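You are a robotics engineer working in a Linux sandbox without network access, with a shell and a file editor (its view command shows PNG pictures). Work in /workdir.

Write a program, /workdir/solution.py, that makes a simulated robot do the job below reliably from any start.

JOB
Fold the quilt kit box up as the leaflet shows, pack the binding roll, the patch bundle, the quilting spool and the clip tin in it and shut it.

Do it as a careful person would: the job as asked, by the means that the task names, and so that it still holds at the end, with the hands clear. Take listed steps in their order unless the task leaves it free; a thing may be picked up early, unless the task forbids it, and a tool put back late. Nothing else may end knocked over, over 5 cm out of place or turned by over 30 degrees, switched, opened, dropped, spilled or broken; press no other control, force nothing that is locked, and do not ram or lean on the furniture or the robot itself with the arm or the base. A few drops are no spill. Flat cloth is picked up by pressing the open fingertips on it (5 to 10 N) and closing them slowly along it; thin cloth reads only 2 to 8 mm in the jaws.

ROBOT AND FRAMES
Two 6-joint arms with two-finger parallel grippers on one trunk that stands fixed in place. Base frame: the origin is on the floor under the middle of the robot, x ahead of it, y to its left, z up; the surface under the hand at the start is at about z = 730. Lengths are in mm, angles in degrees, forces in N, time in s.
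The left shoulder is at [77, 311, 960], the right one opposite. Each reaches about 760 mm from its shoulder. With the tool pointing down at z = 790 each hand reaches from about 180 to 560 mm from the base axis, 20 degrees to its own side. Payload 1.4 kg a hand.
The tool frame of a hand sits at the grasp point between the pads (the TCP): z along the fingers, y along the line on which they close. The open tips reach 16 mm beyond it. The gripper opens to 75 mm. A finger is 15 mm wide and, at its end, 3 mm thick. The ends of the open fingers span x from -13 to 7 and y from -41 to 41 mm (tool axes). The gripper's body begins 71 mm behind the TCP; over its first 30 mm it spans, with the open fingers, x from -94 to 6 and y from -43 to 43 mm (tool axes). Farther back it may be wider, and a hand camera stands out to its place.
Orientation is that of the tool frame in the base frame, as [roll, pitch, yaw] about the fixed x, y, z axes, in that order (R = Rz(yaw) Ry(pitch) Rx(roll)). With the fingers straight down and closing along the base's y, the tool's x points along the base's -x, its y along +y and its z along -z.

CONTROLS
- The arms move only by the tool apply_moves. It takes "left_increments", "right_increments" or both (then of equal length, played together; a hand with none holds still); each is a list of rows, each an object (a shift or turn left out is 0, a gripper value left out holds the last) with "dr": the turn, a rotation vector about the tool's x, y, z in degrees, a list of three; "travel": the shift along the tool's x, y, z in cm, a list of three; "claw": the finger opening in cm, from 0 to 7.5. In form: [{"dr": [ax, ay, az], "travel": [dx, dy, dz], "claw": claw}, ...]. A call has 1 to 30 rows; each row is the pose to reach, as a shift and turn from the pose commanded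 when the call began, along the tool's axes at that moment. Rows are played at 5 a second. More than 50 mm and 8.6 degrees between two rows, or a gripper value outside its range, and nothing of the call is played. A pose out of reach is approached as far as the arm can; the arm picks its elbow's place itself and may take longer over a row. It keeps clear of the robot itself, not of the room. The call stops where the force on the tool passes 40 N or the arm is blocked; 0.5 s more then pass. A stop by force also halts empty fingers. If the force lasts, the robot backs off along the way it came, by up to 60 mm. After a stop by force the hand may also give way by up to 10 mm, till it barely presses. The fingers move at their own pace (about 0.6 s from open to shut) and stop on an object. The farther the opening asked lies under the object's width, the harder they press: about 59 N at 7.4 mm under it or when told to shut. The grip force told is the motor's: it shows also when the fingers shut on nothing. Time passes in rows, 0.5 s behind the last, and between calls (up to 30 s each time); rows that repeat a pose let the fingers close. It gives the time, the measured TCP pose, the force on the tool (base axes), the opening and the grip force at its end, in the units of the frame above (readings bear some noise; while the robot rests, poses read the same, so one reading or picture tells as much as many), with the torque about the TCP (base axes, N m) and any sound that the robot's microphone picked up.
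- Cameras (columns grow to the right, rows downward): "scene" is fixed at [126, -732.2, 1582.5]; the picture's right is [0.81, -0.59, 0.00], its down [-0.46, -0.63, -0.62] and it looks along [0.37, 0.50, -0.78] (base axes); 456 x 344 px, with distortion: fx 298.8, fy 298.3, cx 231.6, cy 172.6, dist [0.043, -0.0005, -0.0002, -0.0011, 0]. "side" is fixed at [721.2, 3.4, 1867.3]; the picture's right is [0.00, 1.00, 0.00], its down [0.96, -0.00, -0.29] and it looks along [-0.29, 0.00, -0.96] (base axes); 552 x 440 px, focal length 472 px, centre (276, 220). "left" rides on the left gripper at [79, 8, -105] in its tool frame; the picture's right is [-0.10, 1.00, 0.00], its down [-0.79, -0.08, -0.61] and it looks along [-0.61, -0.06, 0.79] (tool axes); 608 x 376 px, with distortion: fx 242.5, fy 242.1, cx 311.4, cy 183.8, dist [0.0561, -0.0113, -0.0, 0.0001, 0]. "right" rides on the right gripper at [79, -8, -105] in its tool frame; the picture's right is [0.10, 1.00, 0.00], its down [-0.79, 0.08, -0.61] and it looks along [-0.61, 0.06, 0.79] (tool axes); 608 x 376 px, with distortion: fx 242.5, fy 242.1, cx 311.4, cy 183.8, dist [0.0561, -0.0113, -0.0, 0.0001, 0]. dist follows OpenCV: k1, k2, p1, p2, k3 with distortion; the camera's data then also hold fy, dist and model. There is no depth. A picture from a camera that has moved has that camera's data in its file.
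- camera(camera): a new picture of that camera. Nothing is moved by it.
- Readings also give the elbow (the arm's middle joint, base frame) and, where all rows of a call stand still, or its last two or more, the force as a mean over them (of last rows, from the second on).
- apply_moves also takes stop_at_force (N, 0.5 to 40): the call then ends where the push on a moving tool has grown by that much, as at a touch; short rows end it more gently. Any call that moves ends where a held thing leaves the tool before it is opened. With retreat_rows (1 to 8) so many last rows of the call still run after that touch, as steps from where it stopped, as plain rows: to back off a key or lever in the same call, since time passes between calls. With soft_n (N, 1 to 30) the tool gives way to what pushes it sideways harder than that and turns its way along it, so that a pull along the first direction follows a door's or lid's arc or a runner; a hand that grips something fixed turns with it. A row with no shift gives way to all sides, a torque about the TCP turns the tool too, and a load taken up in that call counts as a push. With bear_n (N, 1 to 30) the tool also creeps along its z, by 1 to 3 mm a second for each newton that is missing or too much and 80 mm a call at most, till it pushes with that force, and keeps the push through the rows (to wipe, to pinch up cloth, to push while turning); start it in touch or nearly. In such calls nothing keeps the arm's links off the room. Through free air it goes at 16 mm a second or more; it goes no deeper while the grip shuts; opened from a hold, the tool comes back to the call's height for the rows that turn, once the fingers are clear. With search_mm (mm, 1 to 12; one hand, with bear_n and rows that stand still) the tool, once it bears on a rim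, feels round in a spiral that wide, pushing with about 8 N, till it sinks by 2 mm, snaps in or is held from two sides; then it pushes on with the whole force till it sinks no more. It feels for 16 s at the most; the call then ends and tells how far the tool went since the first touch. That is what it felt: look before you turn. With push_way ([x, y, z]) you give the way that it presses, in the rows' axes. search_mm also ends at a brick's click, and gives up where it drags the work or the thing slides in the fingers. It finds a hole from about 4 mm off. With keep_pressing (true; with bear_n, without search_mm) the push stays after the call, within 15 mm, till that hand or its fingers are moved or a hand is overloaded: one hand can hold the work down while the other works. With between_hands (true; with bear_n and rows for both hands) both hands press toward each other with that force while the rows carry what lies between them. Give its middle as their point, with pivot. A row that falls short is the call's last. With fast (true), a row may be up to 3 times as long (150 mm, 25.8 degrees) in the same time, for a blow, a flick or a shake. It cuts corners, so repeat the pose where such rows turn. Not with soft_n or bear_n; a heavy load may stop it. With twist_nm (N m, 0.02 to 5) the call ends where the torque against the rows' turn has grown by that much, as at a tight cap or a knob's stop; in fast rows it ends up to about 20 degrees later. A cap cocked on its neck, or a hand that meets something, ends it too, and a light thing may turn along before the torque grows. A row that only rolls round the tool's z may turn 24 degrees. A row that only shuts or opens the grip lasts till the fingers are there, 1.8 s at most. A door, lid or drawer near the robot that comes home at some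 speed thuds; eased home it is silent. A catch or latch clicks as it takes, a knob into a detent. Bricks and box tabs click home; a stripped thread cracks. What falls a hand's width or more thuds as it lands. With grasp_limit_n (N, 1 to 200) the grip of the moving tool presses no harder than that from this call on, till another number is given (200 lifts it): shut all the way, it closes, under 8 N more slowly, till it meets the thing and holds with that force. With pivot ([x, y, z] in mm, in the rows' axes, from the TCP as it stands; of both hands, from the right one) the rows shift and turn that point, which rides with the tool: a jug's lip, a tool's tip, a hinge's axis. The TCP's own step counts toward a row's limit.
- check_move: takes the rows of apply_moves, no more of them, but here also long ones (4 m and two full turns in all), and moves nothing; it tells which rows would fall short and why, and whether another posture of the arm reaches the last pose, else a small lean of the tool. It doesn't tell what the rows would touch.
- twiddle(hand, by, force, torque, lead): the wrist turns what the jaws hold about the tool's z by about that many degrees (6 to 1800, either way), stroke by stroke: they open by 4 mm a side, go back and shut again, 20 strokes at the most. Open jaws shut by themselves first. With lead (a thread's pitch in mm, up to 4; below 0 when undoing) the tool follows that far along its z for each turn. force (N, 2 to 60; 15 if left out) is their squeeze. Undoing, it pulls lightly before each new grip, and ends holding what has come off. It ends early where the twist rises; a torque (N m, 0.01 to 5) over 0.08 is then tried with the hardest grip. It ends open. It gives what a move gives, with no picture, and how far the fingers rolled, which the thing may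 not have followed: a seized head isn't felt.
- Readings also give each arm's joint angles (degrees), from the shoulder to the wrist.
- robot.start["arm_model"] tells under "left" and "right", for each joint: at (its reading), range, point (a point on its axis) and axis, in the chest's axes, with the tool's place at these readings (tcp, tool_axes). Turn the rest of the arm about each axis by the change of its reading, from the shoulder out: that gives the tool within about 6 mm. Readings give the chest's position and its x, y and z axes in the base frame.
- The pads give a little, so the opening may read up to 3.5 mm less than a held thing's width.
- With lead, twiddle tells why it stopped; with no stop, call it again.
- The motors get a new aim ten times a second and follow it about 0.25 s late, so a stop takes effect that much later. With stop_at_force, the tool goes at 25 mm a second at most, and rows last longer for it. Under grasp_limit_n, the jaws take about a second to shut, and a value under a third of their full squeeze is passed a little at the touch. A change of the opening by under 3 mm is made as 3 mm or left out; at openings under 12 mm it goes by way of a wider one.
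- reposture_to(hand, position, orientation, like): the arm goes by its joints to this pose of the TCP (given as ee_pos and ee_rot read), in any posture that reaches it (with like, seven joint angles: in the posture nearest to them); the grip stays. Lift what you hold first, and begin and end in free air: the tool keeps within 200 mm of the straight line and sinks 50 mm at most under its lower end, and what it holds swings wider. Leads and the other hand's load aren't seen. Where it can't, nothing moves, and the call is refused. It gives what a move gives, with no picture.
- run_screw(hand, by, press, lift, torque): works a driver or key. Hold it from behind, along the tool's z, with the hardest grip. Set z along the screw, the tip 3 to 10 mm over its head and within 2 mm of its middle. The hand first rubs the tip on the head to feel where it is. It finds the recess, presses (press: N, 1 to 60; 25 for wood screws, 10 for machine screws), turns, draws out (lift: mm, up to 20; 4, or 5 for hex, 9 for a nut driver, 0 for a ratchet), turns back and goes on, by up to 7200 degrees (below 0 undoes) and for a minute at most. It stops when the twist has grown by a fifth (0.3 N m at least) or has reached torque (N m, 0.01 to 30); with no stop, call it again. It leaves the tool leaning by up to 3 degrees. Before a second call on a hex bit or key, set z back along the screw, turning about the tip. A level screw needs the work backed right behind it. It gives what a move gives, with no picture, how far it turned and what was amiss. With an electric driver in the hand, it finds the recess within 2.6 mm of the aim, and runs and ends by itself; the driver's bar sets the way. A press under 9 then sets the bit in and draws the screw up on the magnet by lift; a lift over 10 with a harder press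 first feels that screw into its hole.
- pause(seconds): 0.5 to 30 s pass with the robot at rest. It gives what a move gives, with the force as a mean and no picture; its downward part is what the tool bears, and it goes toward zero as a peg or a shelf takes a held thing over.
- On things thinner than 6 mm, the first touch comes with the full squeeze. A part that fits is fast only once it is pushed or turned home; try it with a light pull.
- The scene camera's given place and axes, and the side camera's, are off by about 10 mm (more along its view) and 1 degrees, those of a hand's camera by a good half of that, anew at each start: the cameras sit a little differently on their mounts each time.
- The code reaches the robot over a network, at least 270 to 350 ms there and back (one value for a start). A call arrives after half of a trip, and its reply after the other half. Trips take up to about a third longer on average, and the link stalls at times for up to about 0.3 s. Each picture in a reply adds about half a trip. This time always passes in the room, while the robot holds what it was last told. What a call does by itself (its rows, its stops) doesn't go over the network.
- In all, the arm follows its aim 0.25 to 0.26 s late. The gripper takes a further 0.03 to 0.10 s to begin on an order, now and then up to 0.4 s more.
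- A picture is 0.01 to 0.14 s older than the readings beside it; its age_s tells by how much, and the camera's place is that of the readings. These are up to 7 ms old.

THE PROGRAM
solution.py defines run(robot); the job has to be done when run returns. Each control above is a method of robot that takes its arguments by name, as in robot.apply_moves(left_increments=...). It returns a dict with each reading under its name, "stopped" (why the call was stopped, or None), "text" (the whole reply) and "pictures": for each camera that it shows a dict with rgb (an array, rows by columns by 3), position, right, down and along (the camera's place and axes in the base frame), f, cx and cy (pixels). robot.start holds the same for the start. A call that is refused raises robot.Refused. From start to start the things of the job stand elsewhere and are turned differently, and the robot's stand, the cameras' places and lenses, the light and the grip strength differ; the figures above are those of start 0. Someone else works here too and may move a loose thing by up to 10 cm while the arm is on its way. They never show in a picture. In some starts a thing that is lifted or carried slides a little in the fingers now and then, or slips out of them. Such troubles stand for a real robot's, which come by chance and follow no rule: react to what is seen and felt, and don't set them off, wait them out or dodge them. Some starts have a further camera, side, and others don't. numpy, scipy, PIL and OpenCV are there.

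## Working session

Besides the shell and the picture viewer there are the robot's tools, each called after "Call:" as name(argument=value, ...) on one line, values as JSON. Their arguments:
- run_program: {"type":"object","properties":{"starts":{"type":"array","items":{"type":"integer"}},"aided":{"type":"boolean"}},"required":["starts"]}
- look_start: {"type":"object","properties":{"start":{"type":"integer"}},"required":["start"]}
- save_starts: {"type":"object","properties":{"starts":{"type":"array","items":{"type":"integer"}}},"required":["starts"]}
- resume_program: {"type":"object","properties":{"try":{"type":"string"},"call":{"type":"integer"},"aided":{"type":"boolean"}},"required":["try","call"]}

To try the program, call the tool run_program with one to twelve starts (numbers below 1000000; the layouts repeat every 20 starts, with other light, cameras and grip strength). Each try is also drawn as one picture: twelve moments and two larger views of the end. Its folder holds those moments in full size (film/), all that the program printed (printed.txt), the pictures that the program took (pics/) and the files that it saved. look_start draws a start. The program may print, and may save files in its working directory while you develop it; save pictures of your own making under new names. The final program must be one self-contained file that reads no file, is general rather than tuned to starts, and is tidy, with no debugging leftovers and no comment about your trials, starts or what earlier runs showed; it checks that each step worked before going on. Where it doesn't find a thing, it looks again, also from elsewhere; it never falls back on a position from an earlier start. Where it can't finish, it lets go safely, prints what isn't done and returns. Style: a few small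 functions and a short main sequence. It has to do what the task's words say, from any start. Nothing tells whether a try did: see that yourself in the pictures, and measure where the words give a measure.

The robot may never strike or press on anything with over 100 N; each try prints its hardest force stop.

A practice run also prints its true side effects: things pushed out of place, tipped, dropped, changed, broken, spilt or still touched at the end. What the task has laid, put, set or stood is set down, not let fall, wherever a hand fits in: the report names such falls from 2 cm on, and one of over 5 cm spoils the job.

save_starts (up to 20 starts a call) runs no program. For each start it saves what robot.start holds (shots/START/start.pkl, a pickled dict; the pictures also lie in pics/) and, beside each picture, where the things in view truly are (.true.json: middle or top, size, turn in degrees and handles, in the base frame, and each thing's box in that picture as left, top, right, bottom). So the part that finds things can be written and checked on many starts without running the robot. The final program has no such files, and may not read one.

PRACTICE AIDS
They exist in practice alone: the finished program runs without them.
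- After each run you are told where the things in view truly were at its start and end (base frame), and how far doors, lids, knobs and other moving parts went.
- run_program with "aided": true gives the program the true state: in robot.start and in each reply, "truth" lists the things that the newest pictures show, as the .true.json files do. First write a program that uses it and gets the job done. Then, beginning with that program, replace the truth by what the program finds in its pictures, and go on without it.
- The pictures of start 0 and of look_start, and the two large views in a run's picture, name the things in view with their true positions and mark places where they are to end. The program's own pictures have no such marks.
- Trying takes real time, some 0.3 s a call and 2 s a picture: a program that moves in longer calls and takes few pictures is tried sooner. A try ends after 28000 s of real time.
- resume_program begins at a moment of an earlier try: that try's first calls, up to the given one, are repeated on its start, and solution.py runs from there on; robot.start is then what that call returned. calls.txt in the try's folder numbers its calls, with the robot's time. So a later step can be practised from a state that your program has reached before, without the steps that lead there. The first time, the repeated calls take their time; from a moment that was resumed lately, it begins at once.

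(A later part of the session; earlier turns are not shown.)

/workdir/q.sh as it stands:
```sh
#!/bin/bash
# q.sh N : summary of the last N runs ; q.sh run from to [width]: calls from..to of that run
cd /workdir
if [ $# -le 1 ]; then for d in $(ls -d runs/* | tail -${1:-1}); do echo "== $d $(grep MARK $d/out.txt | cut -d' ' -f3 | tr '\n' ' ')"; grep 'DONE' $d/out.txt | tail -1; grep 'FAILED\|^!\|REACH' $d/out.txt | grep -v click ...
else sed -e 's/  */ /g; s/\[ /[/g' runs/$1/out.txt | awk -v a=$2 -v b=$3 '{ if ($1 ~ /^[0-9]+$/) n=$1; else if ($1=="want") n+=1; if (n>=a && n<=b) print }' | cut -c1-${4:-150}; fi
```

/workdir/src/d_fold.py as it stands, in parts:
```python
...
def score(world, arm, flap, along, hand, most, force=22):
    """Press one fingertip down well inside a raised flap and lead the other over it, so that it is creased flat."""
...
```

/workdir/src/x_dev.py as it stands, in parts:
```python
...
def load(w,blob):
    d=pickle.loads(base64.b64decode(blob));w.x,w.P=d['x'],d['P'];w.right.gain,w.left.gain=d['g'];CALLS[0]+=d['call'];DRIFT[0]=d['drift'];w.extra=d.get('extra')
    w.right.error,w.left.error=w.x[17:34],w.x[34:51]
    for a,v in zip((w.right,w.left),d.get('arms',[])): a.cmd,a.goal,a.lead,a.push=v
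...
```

Call:
run_program(starts=[11], aided=true)

```text
start 11: the program ran to its end; ended at 356 s after 164 calls; force stops 0; side effects: none; picture: runs/101_start11/film.png
truly, at the start (base frame, mm): quilt kit box middle [354.0, -296.0, 731.0], turned -174.0 degrees; binding roll middle [389.0, 32.0, 753.0], turned 100.0 degrees; quilt kit box inside top [354.0, -298.0, 733.0], turned -174.0 degrees; patch bundle middle [256.0, 74.0, 749.0], turned 104.0 degrees; quilting spool middle [350.0, 99.0, 755.0], turned 100.0 degrees; clip tin middle [290.0, 9.0, 747.0], turned 97.0 degrees; parts board middle [323.0, 53.0, 734.0], turned 100.0 degrees; quilt kit box front wall middle [342.0, -187.0, 731.0], turned to -0.0 degrees (shut 90.0, open 0.0); quilt kit box wall top middle [340.0, -159.0, 731.0], turned to -0.0 degrees (shut 90.0, open 0.0); quilt kit box inner wall middle [337.0, -131.0, 731.0], turned to -0.0 degrees (shut 90.0, open 0.0); quilt kit box right front ear middle [224.0, -198.0, 731.0], turned to -0.0 degrees (shut 90.0, open 0.0); quilt kit box left front ear middle [460.0, -174.0, 731.0], turned to -0.0 degrees (shut 90.0, open 0.0); quilt kit box right side middle [235.0, -308.0, 731.0], turned to 0.0 degrees (shut 90.0, open 0.0); quilt kit box left side middle [472.0, -284.0, 731.0], turned to 0.0 degrees (shut 90.0, open 0.0); quilt kit box back wall middle [365.0, -405.0, 731.0], turned to -0.0 degrees (shut 90.0, open 0.0); quilt kit box right back ear middle [247.0, -416.0, 731.0], turned to 0.0 degrees (shut 90.0, open 0.0)
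truly, at the end (base frame, mm): quilt kit box middle [350.0, -247.0, 732.0], turned 180.0 degrees; binding roll middle [389.0, 32.0, 753.0], turned 100.0 degrees; quilt kit box inside top [350.0, -248.0, 733.0], turned 180.0 degrees; patch bundle middle [256.0, 74.0, 749.0], turned 104.0 degrees; quilting spool middle [350.0, 99.0, 755.0], turned 100.0 degrees; clip tin middle [290.0, 9.0, 747.0], turned 97.0 degrees; quilt kit box left side middle [449.0, -247.0, 756.0], turned to 79.3 degrees (shut 90.0, open 0.0); quilt kit box left back ear middle [448.0, -356.0, 756.0], turned to -0.7 degrees (shut 90.0, open 0.0); quilt kit box left front ear middle [450.0, -137.0, 756.0], turned to -0.7 degrees (shut 90.0, open 0.0); quilt kit box back wall middle [350.0, -356.0, 731.0], turned to 0.0 degrees (shut 90.0, open 0.0); quilt kit box front wall middle [351.0, -137.0, 732.0], turned to -0.0 degrees (shut 90.0, open 0.0); quilt kit box wall top middle [351.0, -109.0, 731.0], turned to 0.0 degrees (shut 90.0, open 0.0); quilt kit box right side middle [253.0, -246.0, 756.0], turned to 81.7 degrees (shut 90.0, open 0.0); leaflet middle [650.0, -348.0, 863.0], turned -80.0 degrees; quilt kit box left lid wing middle [457.0, -464.0, 732.0], turned to 0.3 degrees (shut 90.0, open 0.0); quilt kit box right back ear middle [252.0, -355.0, 756.0], turned to -0.7 degrees (shut 90.0, open 0.0)
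truly, parts that move: quilt kit box front wall turns from 90 (shut) to 0 (open) degrees: -0 at the start, -0 to 0.1 on the way, -0 at the end; quilt kit box wall top turns from 90 (shut) to 0 (open) degrees: -0 at the start, -0 to -0 on the way, 0 at the end; quilt kit box inner wall turns from 90 (shut) to 0 (open) degrees: -0 at the start, -0 to -0 on the way, 0 at the end; quilt kit box right front ear turns from 90 (shut) to 0 (open) degrees: -0 at the start, -5.7 to -0 on the way, -0.8 at the end; quilt kit box left front ear turns from 90 (shut) to 0 (open) degrees: -0 at the start, -3.9 to -0 on the way, -0.7 at the end; quilt kit box right side turns from 90 (shut) to 0 (open) degrees: 0 at the start, 0 to 138.4 on the way, 81.7 at the end; quilt kit box left side turns from 90 (shut) to 0 (open) degrees: 0 at the start, 0 to 138.6 on the way, 79.3 at the end; quilt kit box back wall turns from 90 (shut) to 0 (open) degrees: -0 at the start, -0 to 1.2 on the way, 0 at the end
```

```bash
cd /workdir && ./q.sh 101_start11 10 200 130 | grep -v 'look\|dragged\|pinch' | sed 's/front ear/fe/g; s/back ear/be/g'
```

```text
! 14 right ["right hand out of reach, approached as far as the arm can: row 19 (row 19: the arm would meet the robot's body; short
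! 16 right ["right hand out of reach, approached as far as the arm can: row 4 (row 4: the arm would meet the robot's body; short b
! 17 right ["right hand out of reach, approached as far as the arm can: row 3 (row 3: the arm would meet the robot's body; short b
21 roll 48 r [-96.1 -10.3 9.1] F [-8. 4. 20.] w 44.0 g 14 side-=52 d [-1. 0.6 0.1] 
! 25 right ["right hand out of reach, approached as far as the arm can: row 1 (row 1: the arm would meet the robot's body; short b
! 26 right ["right hand out of reach, approached as far as the arm can: row 1 (row 1: the arm would meet the robot's body; short b
! 27 right ["right hand out of reach, approached as far as the arm can: row 1 (row 1: the arm would meet the robot's body; short b
27 roll 16 r [-96.9 -13.4 66.5] F [-1. 3. 2.] w 52.4 g 0 d [-1.4 1.8 -0.1] 
! 31 right ["right hand out of reach, approached as far as the arm can: row 1 (row 1: the arm would meet the robot's body; short b
! 32 right ["right hand out of reach, approached as far as the arm can: row 2 (row 2: the arm would meet the robot's body; short b
! 33 right ["right hand out of reach, approached as far as the arm can: row 1 (row 1: the arm would meet the robot's body; short b
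33 roll 16 r [-102.1 -21.7 70.3] F [1. -2. 1.] w 44.2 g 0 d [-1.2 0.6 -0.3] 
! 37 right ["right hand out of reach, approached as far as the arm can: row 1 (row 1: the arm would meet the robot's body; short b
! 38 right ["right hand out of reach, approached as far as the arm can: row 1 (row 1: the arm would meet the robot's body; short b
! 39 right ["right hand out of reach, approached as far as the arm can: row 1 (row 1: the arm would meet the robot's body; short b
39 roll 16 r [-99.7 -21. 69.8] F [1. 1. 1.] w 50.4 g 0 d [-1.1 0.9 -0.3] 
! 43 right ["right hand out of reach, approached as far as the arm can: row 1 (row 1: the arm would meet the robot's body; short b
! 44 right ["right hand out of reach, approached as far as the arm can: row 2 (row 2: the arm would meet the robot's body; short b
! 45 right ["right hand out of reach, approached as far as the arm can: row 1 (row 1: the arm would meet the robot's body; short b
45 roll 16 r [-101.5 -19.2 71.9] F [-0. -1. 2.] w 46.0 g 0 d [-1.3 1.1 -0.4] 
! 49 right ["right hand out of reach, approached as far as the arm can: row 1 (row 1: the arm would meet the robot's body; short b
! 50 right ["right hand out of reach, approached as far as the arm can: row 3 (row 3: the arm would meet the robot's body; short b
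! 51 right ["right hand out of reach, approached as far as the arm can: row 1 (row 1: the arm would meet the robot's body; short b
51 roll 16 r [-97.9 -18.9 71.9] F [0. 0. 2.] w 49.8 g 0 d [-1.1 1.9 -0.1] 
! 55 right ["right hand out of reach, approached as far as the arm can: row 1 (row 1: the arm would meet the robot's body; short b
! 57 right ["right hand out of reach, approached as far as the arm can: row 3 (row 3: the arm would meet the robot's body; short b
! 58 right ["right hand out of reach, approached as far as the arm can: row 1 (row 1: the arm would meet the robot's body; short b
58 roll 16 r [-100.2 -19. 72.2] F [3. -2. 0.] w 44.0 g 0 d [-1.2 1.7 -0.1] 
! 62 right ["right hand out of reach, approached as far as the arm can: row 1 (row 1: the arm would meet the robot's body; short b
! 64 right ["right hand out of reach, approached as far as the arm can: row 1 (row 1: the arm would meet the robot's body; short b
! 66 right ["right hand out of reach, approached as far as the arm can: row 4 (row 4: the arm would meet the robot's body; short b
! 67 right ["right hand out of reach, approached as far as the arm can: row 1 (row 1: the arm would meet the robot's body; short b
67 roll 16 r [-99.5 -19. 74.6] F [3. -2. -0.] w 44.8 g 0 d [-1. 1.5 -0.2] 
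! 71 right ["right hand out of reach, approached as far as the arm can: row 1 (row 1: the arm would meet the robot's body; short b
! 73 right ["right hand out of reach, approached as far as the arm can: row 1 (row 1: the arm would meet the robot's body; short b
! 75 right ["right hand out of reach, approached as far as the arm can: row 6 (row 6: the arm would meet the robot's body; short b
! 76 right ["right hand out of reach, approached as far as the arm can: row 1 (row 1: the arm would meet the robot's body; short b
76 roll 16 r [-101.3 -19. 76.2] F [1. -2. 3.] w 43.6 g 0 d [-0.7 1.6 -0.2] 
! 80 right ["right hand out of reach, approached as far as the arm can: row 1 (row 1: the arm would meet the robot's body; short b
! 82 right ["right hand out of reach, approached as far as the arm can: row 1 (row 1: the arm would meet the robot's body; short b
! 84 right ["right hand out of reach, approached as far as the arm can: row 7 (row 7: the arm would meet the robot's body; short b
! 85 right ["right hand out of reach, approached as far as the arm can: row 2 (row 2: the arm would meet the robot's body; short b
85 roll 16 r [-96.1 -18.5 79. ] F [3. -1. -0.] w 50.0 g 0 d [-0.6 1.1 -0.3] 
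! 86 right ["stopped in row 2 (right hand): the arm was blocked (arm near the robot's body); the commanded pose is now the measure
! 93 right ["right hand out of reach, approached as far as the arm can: row 4 (row 4: the arm would meet the robot's body; short b
97 roll 48 r [-92.1 -16.4 8.1] F [-9. 0. 20.] w 42.0 g 9 side-=75 d [0.1 2.2 0.4] 
! 101 right ["right hand out of reach, approached as far as the arm can: row 1 (row 1: the arm would meet the robot's body; short 
102 clamp 39 r [-82. -23.5 41.8] F [-2. 1. 13.] w 2.0 g 56 side-=88 d [10.8 -2. -0.9] 
MARK side- 103
104 bend 50 r [-80.1 -21.4 3.5] F [-4. 1. 8.] w 2.0 g 56 side-=138 fe-=-2 be-=-2 d [12.9 0.4 -0.5] 
105 held r [-82.1 -21.9 3.4] F [-4. 0. 7.] w 2.0 g 56 fe-=-6 be-=-6 d [10.9 0.4 0. ] 
106 held r [-82.6 -21.8 3.4] F [-3. 0. 7.] w 2.0 g 56 d [9.9 0.4 0. ] 
107 out r [-90.4 -21.2 43.2] F [4. -0. -2.] w 13.2 g 1 side-=83 fe-=-1 be-=-1 d [10.9 -1.6 -0.6] 
108 out r [-107.6 -22.8 43.7] F [5. -1. -1.] w 25.8 g 0 d [10.9 -1.6 -0.6] 
109 out r [-89.6 -17.8 89.5] F [-0. -2. -2.] w 25.8 g 0 d [10.9 -1.6 -0.6] 
119 roll 48 r [94.1 -16.8 6.2] F [7. -1. 14.] w 26.8 g 0 side+=7 d [-2.4 -1.1 0.2] 
131 roll 48 r [94.6 -17.2 7.5] F [6. -1. 19.] w 45.8 g 11 side+=58 d [-2.4 -0.5 0.1] 
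143 roll 48 r [95.9 -15.3 8.9] F [5. 1. 18.] w 39.4 g 10 side+=81 d [-0. 0.5 0. ] 
151 clamp 41 r [88.5 -23.7 22.9] F [8. -0. -1.] w 3.2 g 9 side+=86 d [-9.7 -4.6 -0.2] 
MARK side+ 152
153 bend 54 r [90.8 -24.1 2.1] F [-0. 1. 8.] w 3.6 g 12 side+=138 fe+=-3 be+=-3 d [-11.7 -4.6 0.3] 
154 back r [96.4 -15.7 -0.7] F [-7. 0. 2.] w 2.8 g 7 side+=85 fe+=-1 be+=-1 d [1.3 4.4 0.3] 
155 again r [90.7 -22. 0.3] F [1. 0. 8.] w 3.6 g 10 side+=139 fe+=-4 be+=-4 d [-13.7 -2.6 0.3] 
156 back r [94.6 -15.5 -2.9] F [-8. -0. 1.] w 2.8 g 7 side+=85 fe+=-1 be+=-1 d [-0.7 5.4 0.3] 
157 again r [89.2 -23.1 -1.9] F [1. 1. 8.] w 3.6 g 10 side+=138 fe+=-4 be+=-4 d [-17.7 -3.6 0.5] 
158 back r [94.6 -16.2 -2.8] F [-7. -1. 1.] w 2.8 g 7 side+=85 fe+=-1 be+=-1 d [0.3 6.4 0.3] 1
159 again r [86.5 -24.7 -3.8] F [-0. 1. 7.] w 3.4 g 10 side+=138 fe+=-3 be+=-3 d [-21.7 -3.6 0.5] 
160 back r [93.8 -15.7 -3.4] F [-8. -0. 1.] w 2.8 g 7 side+=84 fe+=-1 be+=-1 d [-0.7 7.4 0.3] 2
161 again r [85.6 -24.2 -5.1] F [2. -0. 7.] w 3.4 g 10 side+=138 fe+=-3 be+=-3 d [-23.7 -3.6 0.5] 
162 out r [101.7 -15.6 27.6] F [-6. -2. 1.] w 10.4 g 0 side+=87 fe+=-1 be+=-1 d [-3.7 7.4 -0.1] 
163 out r [104.5 -17.1 27.1] F [-8. 0. 2.] w 25.6 g 0 side+=79 d [-10.7 6.4 0.5] 
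164 out r [107.2 -15.7 70.4] F [-1. 1. -2.] w 25.6 g 0 d [-10.7 6.4 0.5] 
```

```bash
cd /workdir
cat bodyfit.py | head -30; cat clear.py | head -30; cat > t.py <<'E'
import pickle,numpy as np
np.set_printoptions(precision=0,suppress=True,linewidth=200)
L=pickle.load(open('runs/101_start11/log.pkl','rb'))
for i,e in enumerate(L):
    o=e['o']
    if 6<i<22 or 76<i<92: print(i,np.array(o['right_ee_pos']),np.array(o['right_ee_rot']),round(o['right_opening']),np.array(o['right_joint angles']),[l[60:200] for l in o['text'].split('\n') if 'body' in l])
E
python3 t.py | cut -c1-200
```

```text
import pickle,glob,re,sys
exec(open('src/a_kin.py').read())
o=pickle.load(open(sorted(glob.glob('runs/*/body.pkl'))[-1],'rb'))
D=[]
for side,T,p0,p1,t in o:
    m=re.search(r"row 2: the arm would meet the robot's body; short by ([\d.]+)",t)
    if 'row 1' in t: continue
    if m: D.append((side,T,p1+X*float(m[1]),1))
    elif 'short' not in t: D.append((side,T,p1,0))
print(len(D),sum(d[3] for d in D))
def clear(v,side,T,p):
    edge,z0,z1=v[:3];tcp=p-T@TIP;c=[]
    for q in v[3:].reshape(-1,4):
        w=tcp+T@(q[:3]*[1,-SIGN[side],1])
        c.append(np.hypot(max(w[0]-edge,0),max(z0-w[2],w[2]-z1,0))-q[3])
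    return min(c)
def res(v): return np.r_[[(clear(v,*d[:3]) if d[3] else min(0,clear(v,*d[:3]))) for d in D],0.02*(v-v0)]
v0=A([150,780,830, 79,8,-105,45, -44,0,-100,60, -44,0,-166,45, 0,0,0,20.])
r=least_squares(res,v0,loss='soft_l1',f_scale=3);print(np.round(r.x));e=res(r.x)[:len(D)];print(np.round(np.percentile(e,[0,5,25,50,75,95,100])))
for i in np.argsort(-abs(e))[:8]: print(D[i][0],np.round(D[i][2]),np.round(D[i][1][:,0],1),np.round(D[i][1][:,2],1),round(e[i]))
V=r.x
def minx(side,T,y,z): return next(x for x in range(150,400,2) if clear(V,side,T,A([x,y,z]))>5)
if __name__=='__main__':
  for y in (-40,-120):
    for toward in (-50,-70,-90,-110):
        print(y,toward,[(t,yaw,minx('left',tool(yaw,t,toward),y,743),int(min(inverse('left',p-tool(yaw,t,toward)@TIP,tool(yaw,t,toward))[1] for p in (A([250,y,743]),A([310,y-70,758]))))) for t in (10,20,30) for yaw in (0,25,45)])
  for toward in (90,130):
    print([(t,yaw,minx('right',tool(yaw,t,toward),-300,743)) for t in (0,15,25) for yaw in (0,-30,-60,-90)])
import glob
exec(''.join(open(f).read() for f in sorted(glob.glob('/workdir/src/[a-c]_*.py'))))
from scipy.spatial import cKDTree
def cub(x0,x1,y0,y1,z0,z1,s=5):
    g=np.stack(np.meshgrid(*[np.linspace(a,b,max(2,int((b-a)/s)+2)) for a,b in((x0,x1),(y0,y1),(z0,z1))],indexing='ij'),-1)
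    m=np.ones(g.shape[:3],bool);m[1:-1,1:-1,1:-1]=False
    return g[m]
def hand(side,w):
    P=[cub(-94,6,-43,43,-101,-71),cub(-85,-3,-45,45,-170,-101),cub(58,102,-22-8*SIGN[side],22-8*SIGN[side],-132,-100),cub(0,70,-15,15,-140,-115)]
    for z in np.arange(16,-70,-4.):
        xb=np.interp(-z,[-16,0,21,36,50],[-5,-18,-40,-60,-92]);t=np.interp(-z,[-16,0,20,50,62],[2,6,12,22,22])
        for s in(1,-1): P.append(cub(xb,6,*sorted((s*w/2,s*(w/2+t))),z,z+.1))
    return np.vstack(P)
def put(side,w,p,R,at=TIP): return p+(hand(side,w)-at)@R.T
def gap(a,b):
    d,i=cKDTree(a).query(b);j=d.argmin();return round(d[j]),b[j].round().astype(int).tolist()
7 [ 233. -324.  767.] [-179.   -0.  -84.] 62 [  7.   3.   0. 160.  16.  90. -89.] ["ow 4 (row 4: the arm would meet the robot's body; short by 13.0 mm and 1.0 degrees)"]
8 [ 234. -325.  763.] [-178.   -0.  -84.] 62 [  7.   4.   0. 160.  14.  90. -89.] ["ow 3 (row 3: the arm would meet the robot's body; short by 3.0 mm and 0.0 degrees)"]
9 [ 232. -318.  745.] [-180.    2.  -83.] 44 [  7.  11.   0. 160.   9.  88. -91.] []
10 [ 242. -317.  756.] [161.   2. -83.] 44 [  6.  24.   0. 139.  36.  88. -91.] []
11 [ 251. -316.  761.] [145.   3. -84.] 44 [  6.  38.   0. 121.  56.  88. -91.] []
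12 [ 260. -316.  764.] [129.   2. -85.] 44 [  6.  53.   0. 103.  74.  88. -91.] []
13 [ 228. -323.  758.] [177.   1. -82.] 61 [  6.   8.   0. 157.  18.  89. -92.] []
14 [ 239. -323.  813.] [-177.    1.  -82.] 61 [  6. -10.   0. 155.  32.  89. -92.] []
15 [ 232. -323.  809.] [-178.    1.  -82.] 61 [  6. -11.   0. 156.  32.  89. -92.] ["ow 1 (row 1: the arm would meet the robot's body; short by 17.0 mm and 1.0 degrees)"]
16 [ 232. -323.  809.] [-178.    1.  -82.] 61 [  6. -10.   0. 156.  32.  89. -92.] ["ow 1 (row 1: the arm would meet the robot's body; short by 5.0 mm and 1.0 degrees)"]
17 [ 232. -323.  808.] [-178.    1.  -82.] 52 [  6. -10.   0. 156.  32.  89. -92.] ["ow 1 (row 1: the arm would meet the robot's body; short by 13.0 mm and 1.0 degrees)"]
18 [ 240. -328.  760.] [180.   0. -83.] 62 [  5.   8.   0. 157.  15.  90. -92.] []
19 [ 235. -329.  815.] [-178.   -0.  -84.] 62 [  5. -11.   0. 155.  33.  90. -91.] []
20 [ 232. -329.  813.] [-178.   -0.  -84.] 62 [  5. -11.   0. 156.  33.  90. -91.] ["ow 1 (row 1: the arm would meet the robot's body; short by 18.0 mm and 1.0 degrees)"]
21 [ 231. -330.  812.] [-178.   -0.  -84.] 62 [  5. -11.   0. 156.  33.  90. -91.] ["ow 2 (row 2: the arm would meet the robot's body; short by 4.0 mm and 1.0 degrees)"]
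77 [ 256. -323.  760.] [145.   2. -83.] 43 [  6.  39.   0. 120.  56.  89. -92.] []
78 [ 265. -322.  762.] [130.   2. -84.] 42 [  6.  54.   0. 103.  74.  90. -92.] []
79 [ 231. -327.  759.] [176.   0. -83.] 62 [  5.   9.   0. 156.  18.  90. -92.] []
80 [ 239. -327.  813.] [-177.    0.  -82.] 62 [  5. -10.   0. 155.  32.  90. -92.] []
81 [ 233. -328.  804.] [-179.    0.  -82.] 62 [  5.  -7.   0. 156.  31.  90. -92.] ["ow 1 (row 1: the arm would meet the robot's body; short by 7.0 mm and 1.0 degrees)"]
82 [ 274. -327.  785.] [179.  -2. -84.] 2 [  6.   8.   0. 147.  25.  92. -90.] []
83 [ 270. -276.  792.] [-180.   -2.  -88.] 2 [ 19.   8.   0. 145.  28.  92. -72.] []
84 [ 315. -271.  773.] [130.  -0. -88.] 2 [ 11.  61.   0.  82.  86.  83. -83.] []
85 [ 272. -274.  787.] [168.  -1. -89.] 13 [ 16.  19.   0. 133.  40.  87. -74.] []
86 [ 259. -275.  788.] [177.  -1. -89.] 26 [ 19.   9.   0. 144.  30.  90. -72.] []
87 [ 277. -270.  834.] [-179.   -0.  -89.] 26 [ 19.   0.   0. 140.  39.  90. -72.] []
88 [ 482. -270.  811.] [175.   0. -89.] 62 [ 10.  46.   0.  78.  60.  89. -82.] []
89 [ 485. -272.  754.] [174.  -0. -90.] 62 [  9.  54.   0.  79.  53.  89. -81.] []
90 [ 490. -273.  754.] [176.  -0. -90.] 62 [  9.  54.   0.  79.  52.  90. -81.] []
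91 [ 487. -274.  752.] [175.  -0. -90.] 62 [  9.  54.   0.  80.  51.  90. -81.] []
```

```bash
cd /workdir && ls runs/101_start11/film runs/101_start11/pics | head -30 | tr '\n' ' '; python3 - <<'E'
import cv2,glob,numpy as np
fs=sorted(glob.glob('runs/101_start11/film/*'))
ims=[cv2.imread(f) for f in fs];print([i.shape for i in ims][:2])
sel=[ims[i] for i in (4,6,7,9)]
h,w=sel[0].shape[:2]
cv2.imwrite('m.png',np.hstack([cv2.resize(i[int(h*.15):int(h*.8),int(w*.25):int(w*.75)],(380,370),interpolation=cv2.INTER_CUBIC) for i in sel]))
E
```

```text
runs/101_start11/film: 00_0s.png 01_26s.png 02_45s.png 03_62s.png 04_79s.png 05_96s.png 06_121s.png 07_146s.png 08_201s.png 09_259s.png 10_306s.png 11_356s.png  runs/101_start11/pics: 000_left.json 000_left.png 000_right.json 000_right.png 000_scene.json 000_scene.png 000_side.json 000_side.png 006_right.json 006_right.png 008_right.json 008_right.png 011_right.json 011_right.png 013_right.json [(400, 640, 3), (400, 640, 3)]
```

View /workdir/m.png

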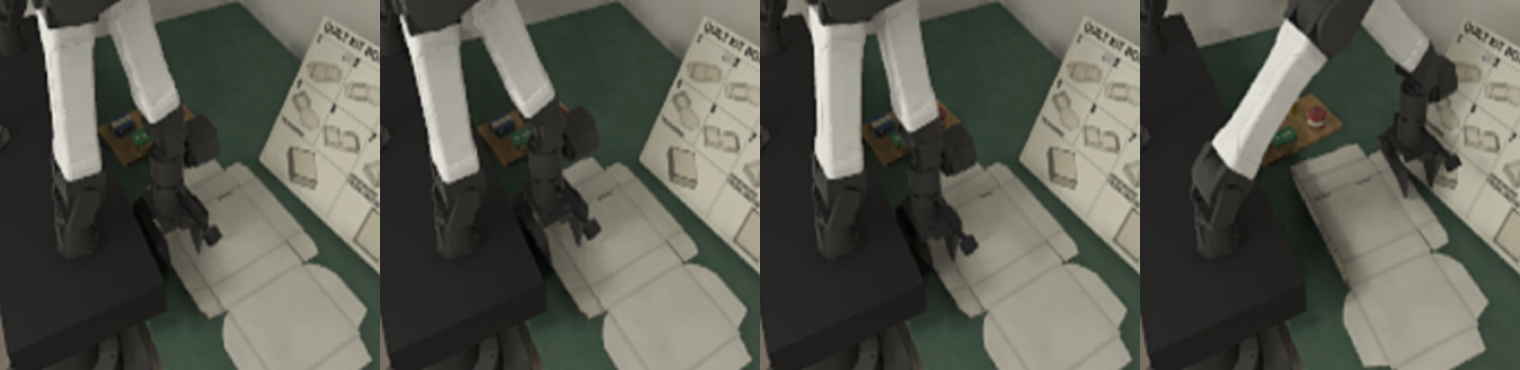

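```bash
cd /workdir && ls && wc -l src/*.py && cat mk.sh q.sh && cat src/a_kin.py src/b_arm.py
```

```text
__pycache__
an1.py
an2.py
an3.py
an4.py
an5.py
an6.py
avg.png
bodyfit.py
clear.py
e.py
e2.py
kin.py
lay.py
lg.py
lg2.py
lib0.py
lib1.py
m.jpg
m.png
m1.txt
m2.png
m_shut.txt
main.txt
mk.sh
mont.py
p.sh
pics
q.sh
rect.py
rect2.py
runs
shots
solution.py
src
start0
t.py
top.py
truthlib.py
vis0.py
  103 src/a_kin.py
  199 src/b_arm.py
   77 src/c_box.py
  106 src/c_eye.py
   73 src/c_things.py
   88 src/c_world.py
  204 src/d_fold.py
  143 src/e_walls.py
  163 src/f_lid.py
  127 src/g_pack.py
   81 src/h_main.py
   85 src/x_dev.py
 1449 total
#!/bin/bash
# ./mk.sh [checkpoint.pkl] < main
cd /workdir; (cat src/[a-x]_*.py; if [ -n "$1" ]; then echo "BLOB='$(base64 -w0 $1)'"; else echo "BLOB=None"; fi; cat) > solution.py; python3 -m py_compile solution.py
#!/bin/bash
# q.sh N : summary of the last N runs ; q.sh run from to [width]: calls from..to of that run
cd /workdir
if [ $# -le 1 ]; then for d in $(ls -d runs/* | tail -${1:-1}); do echo "== $d $(grep MARK $d/out.txt | cut -d' ' -f3 | tr '\n' ' ')"; grep 'DONE' $d/out.txt | tail -1; grep 'FAILED\|^!\|REACH' $d/out.txt | grep -v click | sed -e 's/  */ /g; s/\[ /[/g' | cut -c1-170 | tail -5; tail -3 $d/printed.txt | grep -v FAILED | cut -c1-200; done
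else sed -e 's/  */ /g; s/\[ /[/g' runs/$1/out.txt | awk -v a=$2 -v b=$3 '{ if ($1 ~ /^[0-9]+$/) n=$1; else if ($1=="want") n+=1; if (n>=a && n<=b) print }' | cut -c1-${4:-150}; fi
import re

import cv2
import numpy as np
from scipy.linalg import block_diag
from scipy.optimize import least_squares
from scipy.spatial.transform import Rotation

A = np.array
X, Y, Z = np.eye(3)
TABLE = 730.0
TIP = A([0, 0, 17.0])
DOWN = np.diag([-1.0, 1, -1])
WRIST = A([44, 0, 166.3])
SIGN = {'right': 1, 'left': -1}
LOW = A([-148, -88, 2, -88, 2, -118.0])
HIGH = A([173, 118, 175, 88, 178, 118.0])
STIFF = A([1.4, 1.4, 1.4, 0.22, 0.2, 0.2])
FLEX = A([0, 0, 0.11, 0.44, 0.44, 0.44])


def sin(a):
    return np.sin(np.radians(a))


def cos(a):
    return np.cos(np.radians(a))


def atan(y, x):
    return np.degrees(np.arctan2(y, x))


def norm(v):
    return np.linalg.norm(v, axis=-1)


def rot(v):
    """Rotation matrix of a rotation vector in degrees."""
    return cv2.Rodrigues(np.radians(A(v, float)))[0]


def unrot(R):
    return np.degrees(Rotation.from_matrix(R).as_rotvec())


def heading(a):
    return A([cos(a), sin(a), 0])


def tool(yaw, tilt=0, toward=None):
    """Tool pointing down and turned by yaw, its tip then swung by tilt toward a heading."""
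    toward = yaw if toward is None else toward
    return rot(-tilt * heading(toward + 90)) @ rot(yaw * Z) @ DOWN


def between(R0, R1, k):
    """Tool axes part of the way from R0 to R1, turning so that the wrist never passes its back side."""
    parts = []
    for R in (R0, R1):
        tilt = np.cross(-Z, R[:, 2])
        tilt *= atan(norm(tilt), -R[2, 2]) / max(norm(tilt), 1e-9)
        parts.append(np.r_[tilt, atan(*(rot(-tilt) @ R @ DOWN)[1::-1, 0])])
    v = parts[0] + (parts[1] - parts[0]) * k
    return rot(v[:3]) @ rot(v[3] * Z) @ DOWN


def shoulder(side):
    return A([60, -300.0 * SIGN[side], 960])


def chain(side, q):
    """Joint origins, joint axes, TCP and tool axes of an arm."""
    s, base = SIGN[side], shoulder(side)
    R = rot(s * q[0] * Z)
    p1 = base + 20 * R[:, 0]
    p2 = p1 + R @ rot(q[1] * Y) @ [0, 0, 264]
    p3 = p2 + R @ rot((q[1] + q[2]) * Y) @ [-60, 0, 245]
    R4 = R @ rot((q[1] + q[2] + q[3]) * Y)
    wrist = p3 + 74 * R4[:, 2]
    T = R4 @ rot(s * (q[4] - 90) * X) @ rot(s * q[5] * Z)
    axes = A([s * Z, R[:, 1], R[:, 1], R[:, 1], s * R4[:, 0], s * T[:, 2]])
    return A([base, p1, p2, p3, wrist, wrist]), axes, wrist + T @ WRIST, T


def forward(side, q):
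    return chain(side, q)[2:]


def inverse(side, p, T):
    """Joint angles for a TCP pose, and the least room left to full stretch or a joint's end."""
    s, w = SIGN[side], p - T @ WRIST - shoulder(side)
    a = atan(w[1], w[0])
    M = rot(-a * Z) @ T
    pitch = atan(M[0, 2], M[2, 2]) % 360
    r, h = np.hypot(w[0], w[1]) - 20 - 74 * sin(pitch), w[2] - 74 * cos(pitch)
    d, upper, fore = np.hypot(r, h), 264, np.hypot(60, 245)
    bend = np.degrees(np.arccos(np.clip((d * d - upper ** 2 - fore ** 2) / (2 * upper * fore), -1, 1)))
    q2 = atan(r, h) - atan(fore * sin(bend), upper + fore * cos(bend))
    q3 = bend + atan(60, 245)
    q5 = 90 - s * np.degrees(np.arcsin(np.clip(M[1, 2], -1, 1)))
    q = A([s * a, q2, q3, pitch - q2 - q3, q5, s * atan(M[1, 0], M[1, 1])])
    return q, min(upper + fore - d, (q - LOW).min(), (HIGH - q).min())


def gravity(side, q):
    """Torques that the arm's own weight puts on its joints."""
    points, axes, _, T = chain(side, q)
    masses = ((1, 1.5, points[1:3].mean(0)), (2, 1.0, points[2:4].mean(0)), (3, 0.8, points[4]),
              (5, 0.8, points[4] + T @ [10, 0, 70]))
    return sum(-9.8e-3 * kg * np.cross(axes, at - points)[:, 2] * (np.arange(6) <= link) for link, kg, at in masses)


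def drag(side, q):
    """How far friction lets each joint trail its command: rising (row 0) and falling (row 1)."""
    g2, g3 = abs(gravity(side, q)[1:3])
    return A([[0.3, 0.3 + 0.09 * g2, 0.1 + 0.15 * g3, 0.7, 0.8, 0.75],
              [0.3, 0.45 + 0.11 * g2, 0.15 + 0.2 * g3, 0.8, 0.8, 0.75]])


class Arm:
    """One arm, commanded by its joints so that friction, sag under a push and its errors are allowed for.

    The errors: six joint offsets, the shift and lean of its foot, the shift and turn of its camera.
    """

    def __init__(self, robot, side):
        self.robot, self.side = robot, side
        self.error, self.gain, self.clicks = np.zeros(17), np.ones((2, 6)), 0
        self.read(robot.start)
        self.restart()

    def read(self, reply):
        side = self.side
        self.reply, self.opening = reply, reply[side + '_opening']
        self.squeeze = reply[side + '_gripper_force']
        self.clicks += str(reply.get('heard')).count('click')
        q = np.delete(A(reply[side + '_joint angles']), 2)
        points, axes, p, R = chain(side, q)
        seen = Rotation.from_euler('xyz', reply[side + '_ee_rot'], degrees=True).as_matrix()
        J = np.r_[np.radians(np.cross(axes, p - points)).T, axes.T, np.eye(6)]
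        error = np.r_[reply[side + '_ee_pos'] - p, unrot(seen @ R.T), np.zeros(6)]
        self.q = q + np.linalg.lstsq(J, error, rcond=None)[0]

    def halt(self, cmd):
        self.cmd, self.goal, self.lead, self.push = cmd, self.q, np.zeros(6), np.zeros(3)

    def restart(self):
        """Make the place where the arm stands its commanded one."""
        p, R = forward(self.side, self.q)
        self.halt(self.q)
        angles = Rotation.from_matrix(R).as_euler('xyz', degrees=True)
        try:
            self.read(self.robot.reposture_to(hand=self.side, position=p.tolist(), orientation=angles.tolist(),
                                              like=np.insert(self.q, 2, 0).tolist()))
        except self.robot.Refused:
            pass

    def place(self, q, at, error):
        p, R = forward(self.side, q + error[:6] + FLEX * gravity(self.side, q))
        foot, lean = shoulder(self.side), rot([*error[9:11], 0])
        return foot + error[6:9] + lean @ (p + R @ at - foot), lean @ R

    def pose(self, at=TIP, error=None):
        """Where a point of the tool is, and the tool's axes."""
        return self.place(self.q - 0.07 * (self.cmd - self.q), at, self.error if error is None else error)

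    def aim(self, at=TIP):
        """Where a point of the tool was last sent, and the tool's axes."""
        return self.place(self.goal, at, self.error)

    def solve(self, p, R, at=TIP):
        """Joint readings that bring a point of the tool to a place, and the room left to the joints' ends."""
        foot, lean = shoulder(self.side), rot([*self.error[9:11], 0])
        q = inverse(self.side, foot + (p - R @ at - foot - self.error[6:9]) @ lean, lean.T @ R)
        return q[0] - self.error[:6] - FLEX * gravity(self.side, q[0]), q[1]

    def lag(self, q, lead):
        d = drag(self.side, q) * self.gain
        return lead * np.where(lead > 0, d[0], d[1])

    def learn(self, moved):
        d = drag(self.side, self.q)
        for j in np.flatnonzero(moved):
            k = int(self.lead[j] < 0)
            seen = (self.cmd[j] - self.q[j]) * np.sign(self.lead[j]) / d[k, j]
            self.gain[k, j] += 0.5 * (np.clip(seen, 0.4, 1.8) - self.gain[k, j])

    def increments(self, rows):
        """Rows of joint commands and openings, in the form that the robot takes."""
        (p0, R0), steps = forward(self.side, self.cmd), []
        for cmd, claw in rows:
            p, R = forward(self.side, cmd)
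            steps.append({'dr': unrot(R0.T @ R).tolist(), 'travel': (R0.T @ (p - p0) / 10).tolist()})
            if claw is not None:
                steps[-1]['claw'] = float(np.clip(claw, 0, 75)) / 10
        return {self.side + '_increments': steps}

    def short_steps(self, rows):
        """The rows, with more between them where a step would be too long."""
        steps, last = [], self.cmd
        for cmd, claw in rows:
            (p0, R0), (p1, R1) = forward(self.side, last), forward(self.side, cmd)
            n = int(max(norm(p1 - p0) / 46, norm(unrot(R0.T @ R1)) / 7.8, abs(cmd - last).max() / 14)) + 1
            steps += [(last + (cmd - last) * (i + 1) / n, claw) for i in range(n)]
            last = cmd
        return steps

    def play(self, cmds, claws, **options):
        """Play joint commands, one or more rows each. False if the robot cut them short."""
        rows = self.short_steps(zip(cmds, claws))
        while rows:
            self.read(self.robot.apply_moves(**self.increments(rows[:30]), **options))
            note(self, rows[:30][-1][0])
            stop = re.search(r'stopped in row (\d+)', self.reply['text'])
            short = re.search(r'out of reach.*?row (\d+):.*?short by ([\d.]+) mm and ([\d.]+)', self.reply['text'])
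            if stop and 'held thing' in self.reply['text']:
                self.cmd = self.q
                rows = self.short_steps(rows[int(stop[1]) - 1:])
            elif self.reply['stopped']:
                self.halt(self.q)
                return False
            elif short:
                before, after = ([self.cmd] + [cmd for cmd, _ in rows])[int(short[1]) - 1:][:2]
                (p0, R0), (p, R) = forward(self.side, before), forward(self.side, after)
                left = (float(short[2]) + 3 * float(short[3])) / (norm(p - p0) + 3 * norm(unrot(R0.T @ R)) + 0.01)
                self.halt(after + (before - after) * min(left, 1))
                return False
            else:
                self.cmd, rows = rows[:30][-1][0], rows[30:]
        return True

    def plan(self, stops, at, claw=None, step=30, turn=6):
        """Joint commands and openings that lead a point of the tool through stops (place, axes, force, opening).

        A stop may leave out the force. With an opening, the fingers follow it and 'at' is a function of it.
        """
        width = self.opening
        point = at if callable(at) else lambda w: at
        (p0, R0), f0 = self.aim(point(width)), self.push
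        run, cmds, claws = np.zeros(6), [], []
        for p1, R1, *rest in stops:
            f1 = rest[0] + np.zeros(3) if rest else np.zeros(3)
            w1 = rest[1] if len(rest) > 1 else width
            swing = 2 * norm(unrot(R0.T @ between(R0, R1, 0.5)))
            n = int(max(norm(p1 - p0) / step, swing / turn, norm(f1 - f0) / 4, abs(w1 - width) / 8) - 0.01) + 1
            for k in np.arange(1, n + 1) / n:
                p, w = p0 + (p1 - p0) * k, width + (w1 - width) * k
                q, room = self.solve(p, between(R0, R1, k), point(w))
                if room < 1 and k == 1: print('REACH', self.side, p, q, room)
                points, axes = chain(self.side, q + self.error[:6])[:2]
                torque = np.cross(axes, p - points) @ (f0 + (f1 - f0) * k) / 1000
                d = q - self.goal
                run = np.where(run * d > 0, run + d, d)
                self.lead, self.goal = np.clip(self.lead + d / 0.15, -1, 1), q
                cmds.append(np.clip(q + 0.93 * self.lag(q, self.lead) + torque / STIFF, LOW + 0.5, HIGH - 0.5))
                claws.append(w if len(rest) > 1 else claw)
            p0, R0, f0, width = p1, R1, f1, w1
        self.push = f0
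        return cmds, claws, run

    def move(self, *stops, at=TIP, claw=None, step=30, turn=6, hold=1, free=False, **options):
        (cmds, claws, run), start = self.plan(stops, at, claw, step, turn), self.q
        done = self.play(cmds + cmds[-1:] * hold, claws + claws[-1:] * hold, **options)
        if done and free:
            self.learn((abs(run) > 0.6) & (abs(self.q - start) > 0.2) & (abs(self.lead) > 0.9))
        return done

    def feel(self, at, most):
        """Take what a point of the tool has fallen short by as a change of the load on it. Gives that way."""
        at = at(self.opening) if callable(at) else at
        here = self.pose(at)[0]
        points, axes = chain(self.side, self.q + self.error[:6])[:2]
        J, short = np.cross(axes, here - points), self.aim(at)[0] - here
        push = self.push + 0.7 * np.linalg.solve(np.radians(J.T) @ (J / STIFF[:, None]) / 1000 + 0.3 * np.eye(3), short)
        self.push = push * min(1, most / max(norm(push), 1))
        return short

    def bear(self, p, R, *opening, at=TIP, most=12, more=0, **options):
        """Go to a stop against a load."""
        self.move((p, R, self.push + more, *opening), at=at, **options)
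        return self.feel(at, most)

    def settle(self, within=1.0):
        """In free air, work off what friction has left of the last move."""
        for _ in range(3):
            (p, R), (p1, R1) = self.pose(), self.aim()
            if norm(p - p1) < within and norm(unrot(R.T @ R1)) < within:
                return
            error, start = self.goal - self.q, self.q
            way, off = np.sign(error), abs(error) > [0.05, 0.06, 0.06, 0.12, 0.15, 0.3]
            lag = abs(self.lag(self.goal, way))
            lead = np.maximum(0.8 * lag, np.minimum((self.cmd - self.q) * way, 1.5 * lag) - 0.25 * abs(error))
            cmd, self.lead = np.where(off, self.goal + way * lead, self.cmd), np.where(off, way, self.lead)
            self.play([(self.cmd + cmd) / 2, cmd, cmd], [None] * 3)
            self.learn(off & ((self.q - start) * way > 0.12))

    def grip(self, width, force=200):
        self.play([self.cmd] * 2, [width] * 2, grasp_limit_n=float(force))

    def picture(self):
        return Picture(self.robot.camera(camera=self.side)['pictures'][self.side], *forward(self.side, self.q))
```

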